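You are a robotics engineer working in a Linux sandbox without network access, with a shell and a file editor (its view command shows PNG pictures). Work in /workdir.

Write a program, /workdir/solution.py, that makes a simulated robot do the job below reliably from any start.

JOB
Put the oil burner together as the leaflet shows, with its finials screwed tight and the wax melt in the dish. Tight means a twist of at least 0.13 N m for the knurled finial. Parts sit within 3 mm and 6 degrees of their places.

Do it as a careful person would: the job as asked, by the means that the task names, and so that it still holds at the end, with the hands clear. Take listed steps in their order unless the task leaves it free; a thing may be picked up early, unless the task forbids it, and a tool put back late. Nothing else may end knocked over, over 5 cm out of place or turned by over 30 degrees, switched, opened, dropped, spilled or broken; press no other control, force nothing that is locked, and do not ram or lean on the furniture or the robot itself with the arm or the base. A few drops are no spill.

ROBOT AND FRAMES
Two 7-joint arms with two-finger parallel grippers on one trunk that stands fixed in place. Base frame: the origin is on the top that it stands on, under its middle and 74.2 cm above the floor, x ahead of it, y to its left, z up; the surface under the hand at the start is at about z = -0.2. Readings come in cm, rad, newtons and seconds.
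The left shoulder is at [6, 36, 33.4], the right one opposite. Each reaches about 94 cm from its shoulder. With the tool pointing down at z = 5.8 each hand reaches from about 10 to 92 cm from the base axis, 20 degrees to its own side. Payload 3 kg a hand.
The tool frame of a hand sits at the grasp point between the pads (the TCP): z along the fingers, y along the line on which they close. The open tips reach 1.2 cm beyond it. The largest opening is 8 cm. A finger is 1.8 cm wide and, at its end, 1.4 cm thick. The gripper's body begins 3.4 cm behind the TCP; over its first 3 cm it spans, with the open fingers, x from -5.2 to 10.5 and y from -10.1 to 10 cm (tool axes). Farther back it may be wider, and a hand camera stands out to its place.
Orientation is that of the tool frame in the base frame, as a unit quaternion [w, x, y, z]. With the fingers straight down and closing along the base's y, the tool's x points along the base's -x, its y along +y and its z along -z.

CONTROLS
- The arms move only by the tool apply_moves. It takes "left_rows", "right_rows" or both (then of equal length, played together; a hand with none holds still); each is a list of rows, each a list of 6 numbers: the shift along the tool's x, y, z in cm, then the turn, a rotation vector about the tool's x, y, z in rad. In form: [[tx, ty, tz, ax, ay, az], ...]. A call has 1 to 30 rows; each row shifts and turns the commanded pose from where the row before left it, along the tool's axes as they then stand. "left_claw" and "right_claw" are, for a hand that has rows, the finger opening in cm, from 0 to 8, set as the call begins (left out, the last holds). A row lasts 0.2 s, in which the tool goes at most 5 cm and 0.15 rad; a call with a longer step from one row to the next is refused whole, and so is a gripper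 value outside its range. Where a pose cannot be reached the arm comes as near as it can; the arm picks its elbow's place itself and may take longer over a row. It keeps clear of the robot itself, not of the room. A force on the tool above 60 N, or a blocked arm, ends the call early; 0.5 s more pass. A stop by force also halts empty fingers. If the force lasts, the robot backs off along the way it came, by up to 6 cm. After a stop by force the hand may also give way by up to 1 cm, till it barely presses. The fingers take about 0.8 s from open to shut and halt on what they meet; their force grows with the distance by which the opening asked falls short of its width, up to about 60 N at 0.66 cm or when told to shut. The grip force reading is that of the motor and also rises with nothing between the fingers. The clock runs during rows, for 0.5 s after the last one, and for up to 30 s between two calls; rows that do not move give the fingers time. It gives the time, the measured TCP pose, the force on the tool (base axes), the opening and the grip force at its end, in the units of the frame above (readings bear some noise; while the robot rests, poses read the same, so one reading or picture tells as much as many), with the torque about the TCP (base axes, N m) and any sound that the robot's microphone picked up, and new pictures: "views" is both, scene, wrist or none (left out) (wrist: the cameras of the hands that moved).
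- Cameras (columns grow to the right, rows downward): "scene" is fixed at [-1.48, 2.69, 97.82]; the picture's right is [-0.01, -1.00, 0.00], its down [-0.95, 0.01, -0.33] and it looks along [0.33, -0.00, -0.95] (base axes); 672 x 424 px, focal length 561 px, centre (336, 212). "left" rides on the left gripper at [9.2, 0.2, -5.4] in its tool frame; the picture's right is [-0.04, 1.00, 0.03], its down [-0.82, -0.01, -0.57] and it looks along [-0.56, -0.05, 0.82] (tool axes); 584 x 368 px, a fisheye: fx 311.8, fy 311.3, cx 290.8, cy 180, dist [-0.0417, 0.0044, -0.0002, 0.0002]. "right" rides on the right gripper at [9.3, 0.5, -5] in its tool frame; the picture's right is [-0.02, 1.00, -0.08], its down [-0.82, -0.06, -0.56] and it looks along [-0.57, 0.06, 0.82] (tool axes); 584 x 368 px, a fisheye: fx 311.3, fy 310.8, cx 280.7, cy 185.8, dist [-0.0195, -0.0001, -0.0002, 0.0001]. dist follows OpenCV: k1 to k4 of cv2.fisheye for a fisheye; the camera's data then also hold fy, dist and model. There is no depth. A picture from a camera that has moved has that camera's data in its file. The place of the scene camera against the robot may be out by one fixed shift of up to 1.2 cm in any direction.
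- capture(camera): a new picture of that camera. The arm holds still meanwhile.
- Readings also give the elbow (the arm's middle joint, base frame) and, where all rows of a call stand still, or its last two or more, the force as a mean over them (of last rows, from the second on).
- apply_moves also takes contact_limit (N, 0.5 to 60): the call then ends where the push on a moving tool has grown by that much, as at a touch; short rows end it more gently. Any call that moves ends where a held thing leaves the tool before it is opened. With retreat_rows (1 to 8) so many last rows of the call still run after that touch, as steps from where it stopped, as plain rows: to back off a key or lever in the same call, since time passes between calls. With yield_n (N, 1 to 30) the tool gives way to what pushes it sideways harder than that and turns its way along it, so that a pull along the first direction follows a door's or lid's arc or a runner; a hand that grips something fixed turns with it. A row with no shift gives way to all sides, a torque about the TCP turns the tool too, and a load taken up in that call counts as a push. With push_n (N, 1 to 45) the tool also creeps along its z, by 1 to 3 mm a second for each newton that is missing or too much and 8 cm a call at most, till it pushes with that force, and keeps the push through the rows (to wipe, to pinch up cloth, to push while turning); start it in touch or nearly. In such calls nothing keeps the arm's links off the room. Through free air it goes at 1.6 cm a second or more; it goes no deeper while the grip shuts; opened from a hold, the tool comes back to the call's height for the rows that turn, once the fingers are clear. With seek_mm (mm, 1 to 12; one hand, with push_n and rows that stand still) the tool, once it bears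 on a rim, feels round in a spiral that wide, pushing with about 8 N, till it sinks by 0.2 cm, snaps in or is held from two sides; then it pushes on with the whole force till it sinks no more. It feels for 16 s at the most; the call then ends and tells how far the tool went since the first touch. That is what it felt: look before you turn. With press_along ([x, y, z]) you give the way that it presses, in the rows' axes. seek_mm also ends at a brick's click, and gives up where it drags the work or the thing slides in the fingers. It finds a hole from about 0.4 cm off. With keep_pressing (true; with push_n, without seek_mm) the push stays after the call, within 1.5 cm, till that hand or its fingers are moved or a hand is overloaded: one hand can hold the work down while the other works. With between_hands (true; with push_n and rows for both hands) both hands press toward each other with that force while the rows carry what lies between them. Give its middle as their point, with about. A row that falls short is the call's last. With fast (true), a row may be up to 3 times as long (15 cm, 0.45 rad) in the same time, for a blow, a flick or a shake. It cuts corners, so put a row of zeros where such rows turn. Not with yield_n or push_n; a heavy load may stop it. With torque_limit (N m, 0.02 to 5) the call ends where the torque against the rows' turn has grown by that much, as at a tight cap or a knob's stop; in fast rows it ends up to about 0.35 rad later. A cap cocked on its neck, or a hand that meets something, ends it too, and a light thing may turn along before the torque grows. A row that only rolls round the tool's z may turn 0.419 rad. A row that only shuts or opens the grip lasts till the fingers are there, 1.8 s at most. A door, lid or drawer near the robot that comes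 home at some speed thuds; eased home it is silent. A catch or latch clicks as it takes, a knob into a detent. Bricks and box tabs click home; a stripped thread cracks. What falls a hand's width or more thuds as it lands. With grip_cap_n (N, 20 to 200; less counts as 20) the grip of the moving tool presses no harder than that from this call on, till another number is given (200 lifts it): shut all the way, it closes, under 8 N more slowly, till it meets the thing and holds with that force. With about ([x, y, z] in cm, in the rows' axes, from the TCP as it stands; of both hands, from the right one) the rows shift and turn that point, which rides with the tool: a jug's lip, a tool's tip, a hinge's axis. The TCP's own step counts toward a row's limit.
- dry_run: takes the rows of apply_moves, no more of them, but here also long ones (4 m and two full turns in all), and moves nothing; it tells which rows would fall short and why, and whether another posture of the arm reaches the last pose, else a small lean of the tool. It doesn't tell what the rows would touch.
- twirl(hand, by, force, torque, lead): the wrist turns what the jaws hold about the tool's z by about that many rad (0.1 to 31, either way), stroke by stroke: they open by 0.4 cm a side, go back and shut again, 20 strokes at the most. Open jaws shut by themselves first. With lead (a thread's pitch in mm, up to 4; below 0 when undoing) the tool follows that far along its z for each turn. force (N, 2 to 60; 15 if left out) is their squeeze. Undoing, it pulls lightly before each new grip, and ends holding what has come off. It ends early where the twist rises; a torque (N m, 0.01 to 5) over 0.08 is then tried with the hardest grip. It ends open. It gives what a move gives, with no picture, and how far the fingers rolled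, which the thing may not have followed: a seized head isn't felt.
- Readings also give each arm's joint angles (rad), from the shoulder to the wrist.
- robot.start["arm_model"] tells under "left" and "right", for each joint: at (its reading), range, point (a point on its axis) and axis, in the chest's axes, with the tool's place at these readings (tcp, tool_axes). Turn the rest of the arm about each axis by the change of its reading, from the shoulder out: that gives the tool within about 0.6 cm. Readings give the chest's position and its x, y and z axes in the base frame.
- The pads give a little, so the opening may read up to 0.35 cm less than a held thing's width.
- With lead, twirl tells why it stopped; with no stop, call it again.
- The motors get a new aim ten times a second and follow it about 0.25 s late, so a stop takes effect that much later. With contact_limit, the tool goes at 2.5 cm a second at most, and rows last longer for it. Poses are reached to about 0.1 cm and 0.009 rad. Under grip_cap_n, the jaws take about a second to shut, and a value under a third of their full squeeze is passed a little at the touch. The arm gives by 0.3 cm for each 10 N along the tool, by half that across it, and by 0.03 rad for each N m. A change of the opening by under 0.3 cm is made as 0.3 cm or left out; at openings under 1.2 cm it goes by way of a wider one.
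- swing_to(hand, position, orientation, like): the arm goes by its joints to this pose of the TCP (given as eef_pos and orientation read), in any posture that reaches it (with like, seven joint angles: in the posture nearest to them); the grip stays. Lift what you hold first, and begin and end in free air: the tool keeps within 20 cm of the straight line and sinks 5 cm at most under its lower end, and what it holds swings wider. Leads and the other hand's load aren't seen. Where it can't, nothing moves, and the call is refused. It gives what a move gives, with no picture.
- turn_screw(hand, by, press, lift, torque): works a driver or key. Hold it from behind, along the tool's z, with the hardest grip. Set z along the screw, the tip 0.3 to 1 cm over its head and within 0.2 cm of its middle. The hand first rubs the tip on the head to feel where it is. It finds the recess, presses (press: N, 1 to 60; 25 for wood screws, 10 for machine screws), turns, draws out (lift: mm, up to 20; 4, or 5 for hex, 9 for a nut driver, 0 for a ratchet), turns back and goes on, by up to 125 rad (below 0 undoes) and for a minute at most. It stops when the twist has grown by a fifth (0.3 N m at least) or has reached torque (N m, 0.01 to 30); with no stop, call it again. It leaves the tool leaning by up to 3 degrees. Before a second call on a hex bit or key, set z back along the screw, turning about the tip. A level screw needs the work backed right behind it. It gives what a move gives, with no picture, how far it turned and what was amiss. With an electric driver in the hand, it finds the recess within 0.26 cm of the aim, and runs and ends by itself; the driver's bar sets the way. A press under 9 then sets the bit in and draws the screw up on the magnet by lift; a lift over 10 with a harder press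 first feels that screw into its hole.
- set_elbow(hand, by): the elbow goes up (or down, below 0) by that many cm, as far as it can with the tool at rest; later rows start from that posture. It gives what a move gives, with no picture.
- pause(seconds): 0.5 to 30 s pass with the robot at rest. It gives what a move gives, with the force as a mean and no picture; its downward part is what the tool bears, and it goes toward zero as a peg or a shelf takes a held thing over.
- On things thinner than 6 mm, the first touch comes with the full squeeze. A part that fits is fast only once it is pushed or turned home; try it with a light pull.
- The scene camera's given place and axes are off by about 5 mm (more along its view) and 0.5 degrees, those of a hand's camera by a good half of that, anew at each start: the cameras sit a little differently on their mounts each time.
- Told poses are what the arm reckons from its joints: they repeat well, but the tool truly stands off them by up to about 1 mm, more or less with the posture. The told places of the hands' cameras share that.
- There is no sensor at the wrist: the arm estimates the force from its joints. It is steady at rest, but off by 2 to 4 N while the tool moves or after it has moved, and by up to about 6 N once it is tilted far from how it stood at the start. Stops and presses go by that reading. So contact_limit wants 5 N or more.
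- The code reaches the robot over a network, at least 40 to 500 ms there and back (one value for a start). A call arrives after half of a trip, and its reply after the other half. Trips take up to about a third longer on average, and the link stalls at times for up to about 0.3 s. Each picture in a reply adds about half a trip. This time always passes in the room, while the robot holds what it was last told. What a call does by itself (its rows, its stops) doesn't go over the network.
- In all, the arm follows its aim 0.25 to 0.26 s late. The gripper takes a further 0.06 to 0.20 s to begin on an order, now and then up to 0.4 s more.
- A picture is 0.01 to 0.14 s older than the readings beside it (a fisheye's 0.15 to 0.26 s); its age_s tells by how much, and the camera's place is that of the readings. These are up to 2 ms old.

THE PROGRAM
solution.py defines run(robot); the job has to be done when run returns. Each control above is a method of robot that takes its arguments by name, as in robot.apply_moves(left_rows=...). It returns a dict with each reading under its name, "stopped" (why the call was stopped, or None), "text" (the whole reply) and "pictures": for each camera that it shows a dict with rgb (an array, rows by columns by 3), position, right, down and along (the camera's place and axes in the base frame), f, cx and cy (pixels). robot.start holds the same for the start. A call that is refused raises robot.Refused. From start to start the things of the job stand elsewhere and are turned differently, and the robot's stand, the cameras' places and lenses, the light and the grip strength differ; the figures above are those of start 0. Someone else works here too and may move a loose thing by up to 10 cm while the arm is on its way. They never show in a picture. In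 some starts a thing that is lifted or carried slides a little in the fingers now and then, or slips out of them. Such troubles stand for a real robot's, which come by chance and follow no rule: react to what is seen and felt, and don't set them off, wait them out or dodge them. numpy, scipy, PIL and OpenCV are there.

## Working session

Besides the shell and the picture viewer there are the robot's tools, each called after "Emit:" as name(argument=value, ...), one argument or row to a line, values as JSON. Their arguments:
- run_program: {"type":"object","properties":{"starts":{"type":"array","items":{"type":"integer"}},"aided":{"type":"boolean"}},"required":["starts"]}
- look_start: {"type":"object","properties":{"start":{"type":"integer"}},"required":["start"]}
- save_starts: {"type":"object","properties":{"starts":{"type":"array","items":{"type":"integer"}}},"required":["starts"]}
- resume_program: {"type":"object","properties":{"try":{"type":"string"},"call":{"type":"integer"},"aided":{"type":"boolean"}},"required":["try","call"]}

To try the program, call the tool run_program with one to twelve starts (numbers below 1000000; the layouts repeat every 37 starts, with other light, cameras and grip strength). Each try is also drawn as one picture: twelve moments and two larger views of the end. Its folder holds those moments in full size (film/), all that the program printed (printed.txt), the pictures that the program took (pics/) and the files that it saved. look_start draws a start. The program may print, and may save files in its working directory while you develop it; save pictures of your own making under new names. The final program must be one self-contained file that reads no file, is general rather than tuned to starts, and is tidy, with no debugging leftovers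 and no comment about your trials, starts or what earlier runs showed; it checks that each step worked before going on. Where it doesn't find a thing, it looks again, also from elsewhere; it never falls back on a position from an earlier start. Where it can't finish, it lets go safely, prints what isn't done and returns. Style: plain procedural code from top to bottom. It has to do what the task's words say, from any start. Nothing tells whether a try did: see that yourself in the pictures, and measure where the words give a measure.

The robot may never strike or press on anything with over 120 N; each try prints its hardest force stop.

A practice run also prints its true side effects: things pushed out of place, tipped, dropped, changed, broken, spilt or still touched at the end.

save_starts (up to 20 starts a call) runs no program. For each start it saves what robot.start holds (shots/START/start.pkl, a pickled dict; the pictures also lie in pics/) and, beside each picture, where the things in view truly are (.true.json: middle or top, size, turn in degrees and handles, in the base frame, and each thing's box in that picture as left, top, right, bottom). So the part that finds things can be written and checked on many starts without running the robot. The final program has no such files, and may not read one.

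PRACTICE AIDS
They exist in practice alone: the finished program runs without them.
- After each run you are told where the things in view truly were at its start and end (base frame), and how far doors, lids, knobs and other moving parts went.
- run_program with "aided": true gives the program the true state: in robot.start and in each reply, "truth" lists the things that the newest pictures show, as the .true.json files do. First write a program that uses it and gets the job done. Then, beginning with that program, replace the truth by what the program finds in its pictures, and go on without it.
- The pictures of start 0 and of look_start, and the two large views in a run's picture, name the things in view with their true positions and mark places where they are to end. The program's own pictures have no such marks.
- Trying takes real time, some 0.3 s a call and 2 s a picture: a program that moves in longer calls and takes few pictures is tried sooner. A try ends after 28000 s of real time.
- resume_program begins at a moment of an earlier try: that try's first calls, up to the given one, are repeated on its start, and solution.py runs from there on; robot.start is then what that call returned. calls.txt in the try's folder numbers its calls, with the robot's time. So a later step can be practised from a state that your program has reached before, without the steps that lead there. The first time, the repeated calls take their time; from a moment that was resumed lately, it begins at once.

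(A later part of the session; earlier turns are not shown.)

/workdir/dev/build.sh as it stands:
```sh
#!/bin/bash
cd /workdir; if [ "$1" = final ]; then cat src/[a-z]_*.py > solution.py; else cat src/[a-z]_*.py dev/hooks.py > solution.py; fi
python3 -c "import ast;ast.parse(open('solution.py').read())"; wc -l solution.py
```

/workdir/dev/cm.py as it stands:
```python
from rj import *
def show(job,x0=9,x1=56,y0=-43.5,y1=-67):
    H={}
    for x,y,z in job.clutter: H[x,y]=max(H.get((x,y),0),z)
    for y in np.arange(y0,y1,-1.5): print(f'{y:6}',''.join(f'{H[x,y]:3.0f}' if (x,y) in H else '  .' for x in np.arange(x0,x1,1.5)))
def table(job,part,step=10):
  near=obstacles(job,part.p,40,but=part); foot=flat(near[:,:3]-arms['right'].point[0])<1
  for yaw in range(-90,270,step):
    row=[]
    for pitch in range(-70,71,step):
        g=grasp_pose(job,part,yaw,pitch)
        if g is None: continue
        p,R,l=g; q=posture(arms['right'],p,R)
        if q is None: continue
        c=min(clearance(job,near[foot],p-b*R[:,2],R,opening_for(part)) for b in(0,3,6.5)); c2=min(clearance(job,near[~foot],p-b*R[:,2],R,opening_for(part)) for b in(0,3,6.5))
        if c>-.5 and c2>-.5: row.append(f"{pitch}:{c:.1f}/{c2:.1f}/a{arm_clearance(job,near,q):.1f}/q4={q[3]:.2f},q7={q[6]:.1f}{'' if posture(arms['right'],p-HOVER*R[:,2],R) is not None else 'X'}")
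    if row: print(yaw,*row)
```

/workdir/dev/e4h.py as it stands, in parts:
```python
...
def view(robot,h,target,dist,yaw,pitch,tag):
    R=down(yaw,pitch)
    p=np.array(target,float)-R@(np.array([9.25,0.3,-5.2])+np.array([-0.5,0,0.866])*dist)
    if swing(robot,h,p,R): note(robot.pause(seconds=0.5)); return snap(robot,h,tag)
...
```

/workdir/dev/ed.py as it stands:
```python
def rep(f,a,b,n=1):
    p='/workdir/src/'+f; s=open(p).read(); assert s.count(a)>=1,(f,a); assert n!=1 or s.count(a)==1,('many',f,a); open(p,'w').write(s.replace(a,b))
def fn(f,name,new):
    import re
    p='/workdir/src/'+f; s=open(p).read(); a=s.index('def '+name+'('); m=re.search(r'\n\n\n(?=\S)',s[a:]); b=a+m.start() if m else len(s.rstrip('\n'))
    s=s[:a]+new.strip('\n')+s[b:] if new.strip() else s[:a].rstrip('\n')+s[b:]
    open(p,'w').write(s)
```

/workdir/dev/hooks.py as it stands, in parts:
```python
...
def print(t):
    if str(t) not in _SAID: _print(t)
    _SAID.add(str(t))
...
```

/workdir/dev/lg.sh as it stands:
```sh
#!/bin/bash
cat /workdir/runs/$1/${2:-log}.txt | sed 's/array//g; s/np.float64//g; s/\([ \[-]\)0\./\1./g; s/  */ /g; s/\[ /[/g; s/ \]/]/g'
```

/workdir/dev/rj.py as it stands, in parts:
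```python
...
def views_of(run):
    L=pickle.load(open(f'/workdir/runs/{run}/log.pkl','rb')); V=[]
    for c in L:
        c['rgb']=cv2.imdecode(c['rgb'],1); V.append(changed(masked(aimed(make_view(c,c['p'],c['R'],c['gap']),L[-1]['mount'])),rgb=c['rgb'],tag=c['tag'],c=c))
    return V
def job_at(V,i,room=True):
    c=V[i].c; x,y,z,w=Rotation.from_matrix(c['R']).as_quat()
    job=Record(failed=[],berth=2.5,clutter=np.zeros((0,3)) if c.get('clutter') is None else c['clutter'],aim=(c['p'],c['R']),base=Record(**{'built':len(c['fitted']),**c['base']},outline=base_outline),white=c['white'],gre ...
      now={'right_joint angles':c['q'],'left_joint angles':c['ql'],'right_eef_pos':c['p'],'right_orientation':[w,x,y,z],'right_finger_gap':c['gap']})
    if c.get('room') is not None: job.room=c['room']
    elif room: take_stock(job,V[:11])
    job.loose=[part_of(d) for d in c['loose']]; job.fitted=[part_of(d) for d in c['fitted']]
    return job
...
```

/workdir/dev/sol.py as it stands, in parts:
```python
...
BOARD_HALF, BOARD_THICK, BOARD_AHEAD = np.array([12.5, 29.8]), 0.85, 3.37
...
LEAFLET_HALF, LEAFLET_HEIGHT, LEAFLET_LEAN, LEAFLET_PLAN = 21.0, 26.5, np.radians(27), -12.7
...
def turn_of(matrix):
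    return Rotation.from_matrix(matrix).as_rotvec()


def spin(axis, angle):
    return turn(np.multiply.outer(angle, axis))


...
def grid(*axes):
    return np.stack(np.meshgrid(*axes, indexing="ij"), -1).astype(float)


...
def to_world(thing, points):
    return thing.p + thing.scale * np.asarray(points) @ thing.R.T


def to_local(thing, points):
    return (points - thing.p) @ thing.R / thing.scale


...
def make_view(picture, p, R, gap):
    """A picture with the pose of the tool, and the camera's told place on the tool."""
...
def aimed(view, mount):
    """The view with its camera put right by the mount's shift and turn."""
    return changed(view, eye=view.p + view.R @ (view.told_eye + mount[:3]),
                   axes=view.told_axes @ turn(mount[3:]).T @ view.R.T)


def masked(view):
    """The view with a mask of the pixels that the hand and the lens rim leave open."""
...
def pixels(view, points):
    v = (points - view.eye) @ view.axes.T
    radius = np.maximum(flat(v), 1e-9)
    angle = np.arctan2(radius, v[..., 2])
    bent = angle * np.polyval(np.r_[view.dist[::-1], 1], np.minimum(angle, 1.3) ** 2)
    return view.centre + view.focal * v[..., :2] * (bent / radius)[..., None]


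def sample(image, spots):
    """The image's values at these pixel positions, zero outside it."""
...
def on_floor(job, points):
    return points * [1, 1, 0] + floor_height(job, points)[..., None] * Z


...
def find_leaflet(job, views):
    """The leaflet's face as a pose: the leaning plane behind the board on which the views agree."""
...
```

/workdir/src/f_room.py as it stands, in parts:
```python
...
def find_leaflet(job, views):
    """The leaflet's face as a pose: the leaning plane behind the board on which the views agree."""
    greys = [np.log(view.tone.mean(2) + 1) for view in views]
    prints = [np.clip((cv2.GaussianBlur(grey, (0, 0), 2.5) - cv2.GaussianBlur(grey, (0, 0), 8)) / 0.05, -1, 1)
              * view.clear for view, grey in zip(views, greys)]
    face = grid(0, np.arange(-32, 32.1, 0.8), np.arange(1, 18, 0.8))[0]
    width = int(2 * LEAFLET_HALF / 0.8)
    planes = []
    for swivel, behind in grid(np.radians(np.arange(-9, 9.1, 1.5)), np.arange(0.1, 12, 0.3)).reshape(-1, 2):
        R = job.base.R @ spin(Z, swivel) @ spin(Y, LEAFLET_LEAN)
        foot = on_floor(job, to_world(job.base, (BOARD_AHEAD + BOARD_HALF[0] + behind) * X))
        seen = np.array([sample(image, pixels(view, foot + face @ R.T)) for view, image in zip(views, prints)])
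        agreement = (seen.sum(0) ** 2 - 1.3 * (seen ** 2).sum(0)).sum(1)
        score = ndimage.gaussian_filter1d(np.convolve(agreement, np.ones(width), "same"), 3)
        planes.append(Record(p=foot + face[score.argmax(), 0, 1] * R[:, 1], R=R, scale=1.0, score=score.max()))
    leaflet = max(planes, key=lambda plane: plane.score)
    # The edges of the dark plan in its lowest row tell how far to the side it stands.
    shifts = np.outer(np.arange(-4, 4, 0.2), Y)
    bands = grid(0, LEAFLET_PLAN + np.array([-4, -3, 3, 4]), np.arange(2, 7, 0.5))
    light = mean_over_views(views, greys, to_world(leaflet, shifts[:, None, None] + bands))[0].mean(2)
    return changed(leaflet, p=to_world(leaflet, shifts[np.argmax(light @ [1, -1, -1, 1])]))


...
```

View /tmp/a.png

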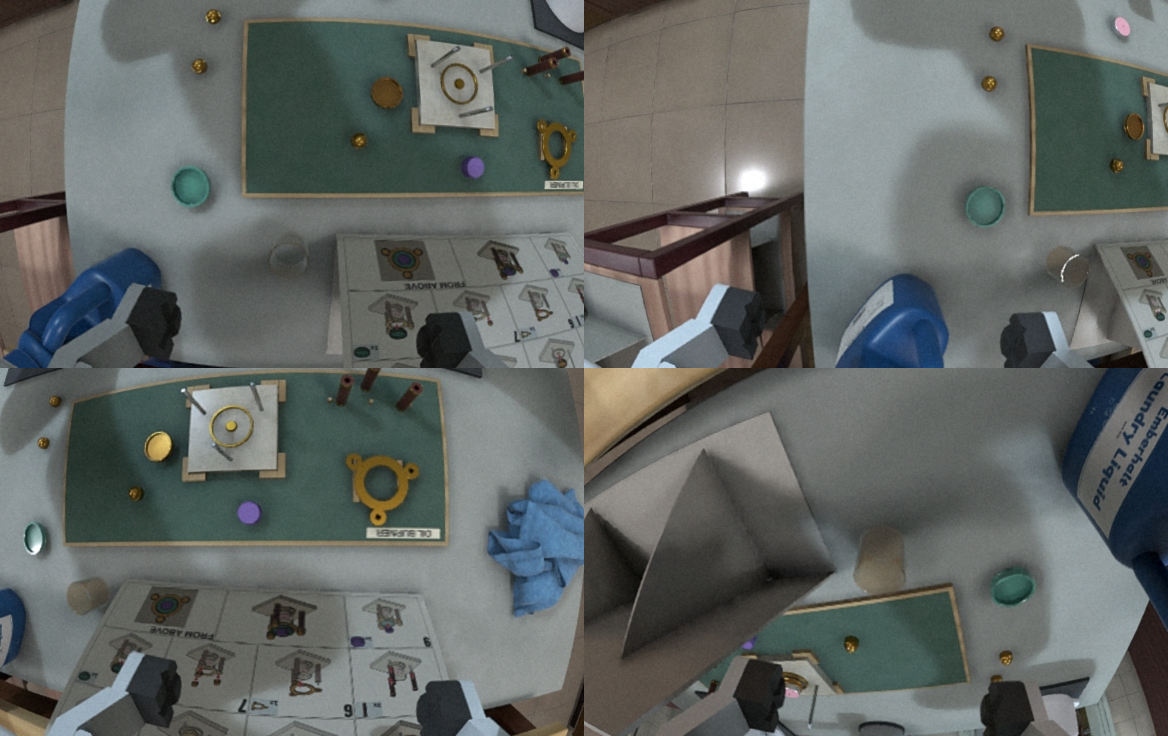

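```bash
cd /workdir/dev && cat l1.py; cat > x.py <<'EOF'
from cm import *
V=views_of('029_start131'); job=job_at(V,11)
views=[v for v in V[:11] if v.eye[2]>35]; print(len(views),[v.eye for v in views])
L=find_leaflet(job,views); print(L.p,np.degrees(turn_of(L.R)),L.score,job.base.p,np.degrees(turn_of(job.base.R)))
print([t for t in V[0].c['truth'] if 'leaflet' in t['name']])
EOF
python3 x.py | cut -c1-400 | head -60
```

```text
import pickle,glob,sys,numpy as np
np.set_printoptions(precision=1,suppress=True)
o=[]
for r in sorted(glob.glob('../runs/'+sys.argv[1])):
    L=pickle.load(open(r+'/log.pkl','rb')); T=[t for c in L for t in c['truth'] or [] if 'leaf' in t['name']][0]
    a=np.radians((T['yaw']+45)%90-45); R=np.array([[np.cos(a),-np.sin(a)],[np.sin(a),np.cos(a)]]); corner=np.array(T['centre'][:2])+R@[-9.65,-21]
    s=[]
    for c in L:
        if c['room'] is None: continue
        e=c['room'][c['room'][:,3]==.45]; d=str((e[0,:2]-corner)@R)
        if not s or s[-1]!=d: s.append(d)
    o.append(r[8:].replace('start','')+' '+''.join(s))
print('; '.join(o))
6 [array([ 41.54, -10.41,  42.18]), array([ 41.47, -38.39,  42.16]), array([ 21.45, -38.3 ,  42.16]), array([ 21.44, -10.34,  42.16]), array([21.51, 19.58, 42.23]), array([41.49, 19.54, 42.17])]
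[44.97 -1.08 -0.81] [ 0.22 27.   -0.9 ] 1405.0094779300046 [29.68  9.35  1.48] [0.   0.   5.08]
[{'name': 'oil burner leaflet', 'centre': [60.0, 15.9, 12.5], 'size': [42.0, 19.3, 26.5], 'yaw': -88.0, 'tilt': 0, 'foot_top_z': [-0.8, 25.7]}]
```

```bash
cd /workdir/dev && python3 l1.py '029_*' | cut -c1-900; cat > l2.py <<'EOF'
from rj import *
import glob
D={}
for r in sorted(glob.glob('/workdir/runs/02[0-9]_*')):
    run=os.path.basename(r)
    try: L=pickle.load(open(r+'/log.pkl','rb'))
    except Exception: continue
    if len(L)<12 or L[11]['base'] is None: continue
    T=[t for c in L for t in c['truth'] or [] if 'leaf' in t['name']]
    if not T: continue
    D[run]=dict(views=[{k:v for k,v in c.items() if k not in('room','clutter','truth','loose','fitted')} for c in L[:11]],mount=L[11]['mount'],base=L[11]['base'],T=T[0],base6=L[6]['base'],mount6=L[6]['mount'])
pickle.dump(D,open('leaf.pkl','wb'))
seen={}
for run,d in D.items():
    T=d['T']; b=Record(**d['base']); a=np.radians((T['yaw']+45)%90-45); foot=np.array(T['centre'])+spin(Z,a)@[-T['size'][1]/2,0,0]
    l=to_local(b,foot); seen[int(run.split('start')[1])%37]=np.r_[l[0]-BOARD_AHEAD-BOARD_HALF[0],l[1],np.degrees(a-turn_of(b.R)[2])]
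print(len(D),len(seen)); A=np.array(list(seen.values())); print(A.min(0),A.max(0),A.std(0)); print(np.sort(A[:,0])); print(np.sort(A[:,1]))
EOF
python3 l2.py | cut -c1-400
```

```text
029_121 [ 0.3 -0.3][0.2 0.2]; 029_122 [ 0.2 -0.3][0.5 0.1]; 029_123 [-0.2 -0.2][0.2 0.2]; 029_124 [0.7 0.2][0.6 0.2]; 029_125 [-0.1 -0.2][-0.1 -0.1]; 029_126 [0.4 0. ][ 0.5 -0. ]; 029_127 [-0.2 -0.3][ 0.2 -0. ]; 029_128 [-0.1  0.5][0.4 0.2]; 029_129 [0.3 0.1][0.4 0.1]; 029_130 [-0.1  0. ][-0.   0.1]; 029_131 [ -7.3 -16.6][ -6.9 -16.4]; 029_132 [ 0.1 -0.3][0.7 0.1]
78 37
[ 2.55 -3.23 -4.63] [6.98 4.48 5.24] [1.01 2.11 2.17]
[2.55 2.88 3.   3.28 3.4  3.67 3.69 3.72 3.78 3.79 3.84 3.86 3.88 3.92 3.95 4.27 4.31 4.33 4.41 4.48 4.54 4.58 4.81 5.07 5.28 5.31 5.31 5.45 5.52 5.69 5.73 5.74 5.76 5.78 5.79 5.86 6.98]
[-3.23 -2.72 -2.53 -2.37 -1.83 -1.28 -0.95 -0.95 -0.88 -0.47 -0.46 -0.34 -0.24  0.11  0.15  0.62  0.93  0.95  1.01  1.12  1.41  2.07  2.09  2.12  2.22  2.42  2.47  2.8   2.92  3.    3.09  3.56  3.69  3.73  3.91  4.01
  4.48]
```

```bash
cd /workdir/dev && cat > l3.py <<'EOF'
from rj import *
D=pickle.load(open('leaf.pkl','rb'))
def find(job, views):
    greys = [np.log(view.tone.mean(2) + 1) for view in views]
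    prints = [np.clip((cv2.GaussianBlur(grey, (0, 0), 2.5) - cv2.GaussianBlur(grey, (0, 0), 8)) / 0.05, -1, 1)
              * view.clear for view, grey in zip(views, greys)]
    face = grid(0, np.arange(-32, 32.1, 0.8), np.arange(1, 18, 0.8))[0]
    width = int(2 * LEAFLET_HALF / 0.8)
    planes = [[],[]]
    for swivel, behind in grid(np.radians(np.arange(-9, 9.1, 1.5)), np.arange(0.1, 12, 0.3)).reshape(-1, 2):
        R = job.base.R @ spin(Z, swivel) @ spin(Y, LEAFLET_LEAN)
        foot = on_floor(job, to_world(job.base, (BOARD_AHEAD + BOARD_HALF[0] + behind) * X))
        seen = np.array([sample(image, pixels(view, foot + face @ R.T)) for view, image in zip(views, prints)])
        for k in (0,1):
            if k: seen = seen - ndimage.uniform_filter1d(seen, 11, axis=1)
            agreement = (seen.sum(0) ** 2 - 1.3 * (seen ** 2).sum(0)).sum(1)
            score = ndimage.gaussian_filter1d(np.convolve(agreement, np.ones(width), "same"), 3)*(np.abs(face[:,0,1])<11)
            planes[k].append(Record(p=foot + face[score.argmax(), 0, 1] * R[:, 1], R=R, scale=1.0, score=score.max()))
    return planes
out=[]
runs=list(D)[int(sys.argv[1])::2]
for run in runs:
    d=D[run]; job=Record(base=Record(**d['base']))
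    V=[masked(aimed(make_view({**c,'rgb':cv2.imdecode(c['rgb'],1)},c['p'],c['R'],c['gap']),d['mount'])) for c in d['views']]
    V=[v for v in V if v.eye[2]>35]
    T=d['T']; a=np.radians((T['yaw']+45)%90-45); foot=np.array(T['centre'])+spin(Z,a)@[-T['size'][1]/2,0,0]
    s=run[:3]+run[9:]
    for P in find(job,V):
        e=np.array([(p.p-foot)@spin(Z,a) for p in P]); sc=np.array([p.score for p in P]); i=sc.argmax()
        s+=' | %.1f %.1f %.0f r%.2f'%(e[i,0],e[i,1],sc[i],sc[np.abs(e[:,0])>2].max()/sc[np.abs(e[:,0])<=2].max())
    print(s)
EOF
(python3 l3.py 0 > /tmp/o0 & python3 l3.py 1 > /tmp/o1; wait); cat /tmp/o0 /tmp/o1 | sort -k6.2 -r | head -14; cat /tmp/o0 /tmp/o1 | awk '{print $11}' | sort -r | head -5;  cat /tmp/o0 /tmp/o1 | awk '{print $4}' | sort -n | sed -n '1,3p;76,78p' | xargs; cat /tmp/o0 /tmp/o1 | awk '{print $9}' | sort -n | sed -n '1,3p;76,78p' | xargs
```

```text
029131 | -5.9 -15.0 1405 r1.16 | 0.1 -1.2 864 r0.18
02432 | 0.1 -4.6 1339 r0.91 | 0.1 -4.6 912 r0.01
02634 | 0.3 -2.7 3024 r0.71 | 0.3 -1.9 2049 r0.06
02522 | 0.0 -0.7 2293 r0.66 | 0.3 0.1 1586 r0.06
02750 | 0.3 -0.9 3079 r0.63 | 0.3 -0.9 2212 r0.29
029128 | 0.1 -2.8 3121 r0.62 | 0.1 -2.8 2017 r0.55
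02650 | 0.2 -0.9 3144 r0.61 | 0.2 -0.9 2270 r0.28
02521 | -0.0 -1.6 3183 r0.60 | 0.2 -0.8 2180 r0.23
02772 | 0.1 -2.9 2947 r0.54 | 0.2 -2.1 1825 r0.29
02754 | 0.2 -2.0 4286 r0.54 | 0.2 -2.0 2514 r0.50
02017 | 0.1 -2.8 3361 r0.54 | 0.1 -2.8 1935 r0.45
02433 | 0.3 -0.7 5754 r0.51 | 0.3 0.1 3709 r0.17
0256 | 0.2 -0.1 3681 r0.51 | 0.2 -0.1 2091 r0.31
029130 | -0.2 -2.3 2998 r0.51 | -0.2 -2.3 1770 r0.19
r0.55
r0.50
r0.45
r0.35
r0.33
-15.0 -4.6 -3.8 1.6 1.7 2.4
-4.6 -3.2 -3.2 2.0 2.4 4.0
```

```bash
cd /workdir/dev && cat > e1.py <<'EOF'
from ed import *
rep('f_room.py','''        agreement = (seen.sum(0) ** 2''','''        # Long level edges, such as the board's, would agree at any distance.
        seen -= ndimage.uniform_filter1d(seen, 11, axis=1)
        agreement = (seen.sum(0) ** 2''')
rep('f_room.py','np.arange(-4, 4, 0.2)','np.arange(-6.5, 6.5, 0.2)')
EOF
grep -q "Long level edges" ../src/f_room.py || python3 e1.py; cat > l4.py <<'EOF'
from rj import *
D=pickle.load(open('leaf.pkl','rb'))
for run in list(D)[int(sys.argv[1])::2]:
    d=D[run]; s=run[:3]+'_'+run[9:]
    for b,m in (('base6','mount6'),('base','mount')):
        job=Record(base=Record(**d[b]))
        V=[masked(aimed(make_view({**c,'rgb':cv2.imdecode(c['rgb'],1)},c['p'],c['R'],c['gap']),d[m])) for c in d['views']]
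        V=[v for v in V if v.eye[2]>35]
        T=d['T']; a=np.radians((T['yaw']+45)%90-45); foot=np.array(T['centre'])+spin(Z,a)@[-T['size'][1]/2,0,0]
        L=find_leaflet(job,V); e=(L.p-foot)@spin(Z,a); s+=' %.1f %.1f %.1f'%(e[0],e[1],np.degrees(np.arctan2(-L.R[0,1],L.R[1,1])-a))
    print(s)
EOF
python3 -c "import load"; (python3 l4.py 0 > /tmp/o0 & python3 l4.py 1 > /tmp/o1; wait); for k in 2 3 4 5 6 7; do cat /tmp/o0 /tmp/o1 | awk -v k=$k '{print $k}' | sort -n | sed -n '1,3p;76,78p' | xargs; done
```

```text
-0.7 -0.4 -0.4 0.5 0.5 0.5
-0.6 -0.4 -0.4 0.4 0.5 0.6
-1.2 -1.0 -0.9 1.5 1.6 1.6
-0.2 -0.0 -0.0 0.3 0.3 0.4
-0.3 -0.1 -0.1 0.4 0.4 0.4
-1.2 -0.9 -0.9 1.6 1.6 1.6
```

```bash
cd /workdir/dev && ./build.sh; for r in 121 127 129 130; do ./lg.sh 029_start$r | grep -B3 -A1 SETBACK | cut -c1-170; echo; done | head -60
```

```text
1719 solution.py
989 sight #69 dish[41.02 -27.99 .52] t22 c0.63 e0.53 err[.22 .11 -.38] T16
993 sight #70 dish[40.81 -28.05 .85] t17 c0.89 e0.79 err[.01 .05 -.05] T16
997 sight #71 dish[41.03 -28. .5] t21 c0.65 e0.59 err[.23 .1 -.4] T16
997 SETBACK close_in there is no grasp of the dish
1007 sight #72 dish[40.67 -28.18 .42] t21 c0.58 e0.47 err[-.13 -.08 -.48] T16

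136 sight #17 tea light[26.41 -22.34 1.51] t0 c0.48 e0.68 err[-.09 -.14 -.09] T0
136 GRASP tea light[26.45 -22.25 1.51] t0 c0.50 e0.68 err[-.05 -.05 -.09] T0 direct True room 1.50 tilt 10.00 cost 2.33
136 SHORT l short: row 3, 4 (row 3: the arm would meet the robot's body; short by 1.4 cm and .0 rad; another posture of the arm reaches the last pose)
136 SETBACK take_hold the arm does not reach the tea light this way
140 sight #18 tea light[26.4 -22.34 1.51] t0 c0.49 e0.61 err[-.1 -.14 -.09] T0
--
633 ASIDE finial[40.04 -1.19 1.76] t90 c0.92 e0.72 err[-.06 -.09 .06] T90
639 sight #52 finial[40.12 -1.16 1.76] t90 c0.85 e0.56 err[.02 -.06 .06] T90
645 sight #53 None
645 SETBACK close_in the finial is no longer where it was
672 stock #60 [27.15 -8.41 2.21] 1.00 [-.07 .16 -.47 -.01 -. -.] 

632 sight #48 finial[18.4 -34.22 .84] t0 c0.85 e0.71 err[-. .08 .04] T0
632 GRASP finial[18.43 -34.19 .84] t0 c0.91 e0.65 err[.03 .11 .04] T0 direct False room .37 tilt 35.00 cost 11.51
632 SHORT l short: row 3, 4 (row 3: joint 4, 7 at its end (1 is at the shoulder); short by 1.7 cm and .0 rad; another posture of the arm reaches the last pose)
632 SETBACK take_hold the arm does not reach the finial this way
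646 sight #49 finial[18.42 -34.15 .84] t0 c0.78 e0.72 err[.02 .15 .04] T0
--
906 ASIDE finial[34.6 -10.32 2.27] t91 c0.91 e0.71 err[-. -.02 .67] T90
914 sight #60 finial[34.42 -10.61 2.27] t91 c0.82 e0.41 err[-.18 -.31 .67] T90
922 sight #61 None
922 SETBACK close_in the finial is no longer where it was
956 stock #68 [28.61 4.57 2.11] .99 [.11 -.16 -.37 . -. -.] 

142 sight #17 tea light[25.61 -22.65 .85] t0 c0.46 e0.66 err[-.09 -.05 -.05] T0
142 GRASP tea light[25.66 -22.56 .85] t0 c0.45 e0.66 err[-.04 .04 -.05] T0 direct True room 1.16 tilt 10.00 cost 3.92
142 SHORT l short: row 1, 2, 3, 4 (row 1: the arm would meet the robot's body; short by .8 cm and .0 rad; another posture of the arm reaches the last pose)
142 SETBACK take_hold the arm does not reach the tea light this way
153 sight #18 tea light[25.62 -22.51 .85] t0 c0.82 e0.86 err[-.08 .09 -.05] T0
```

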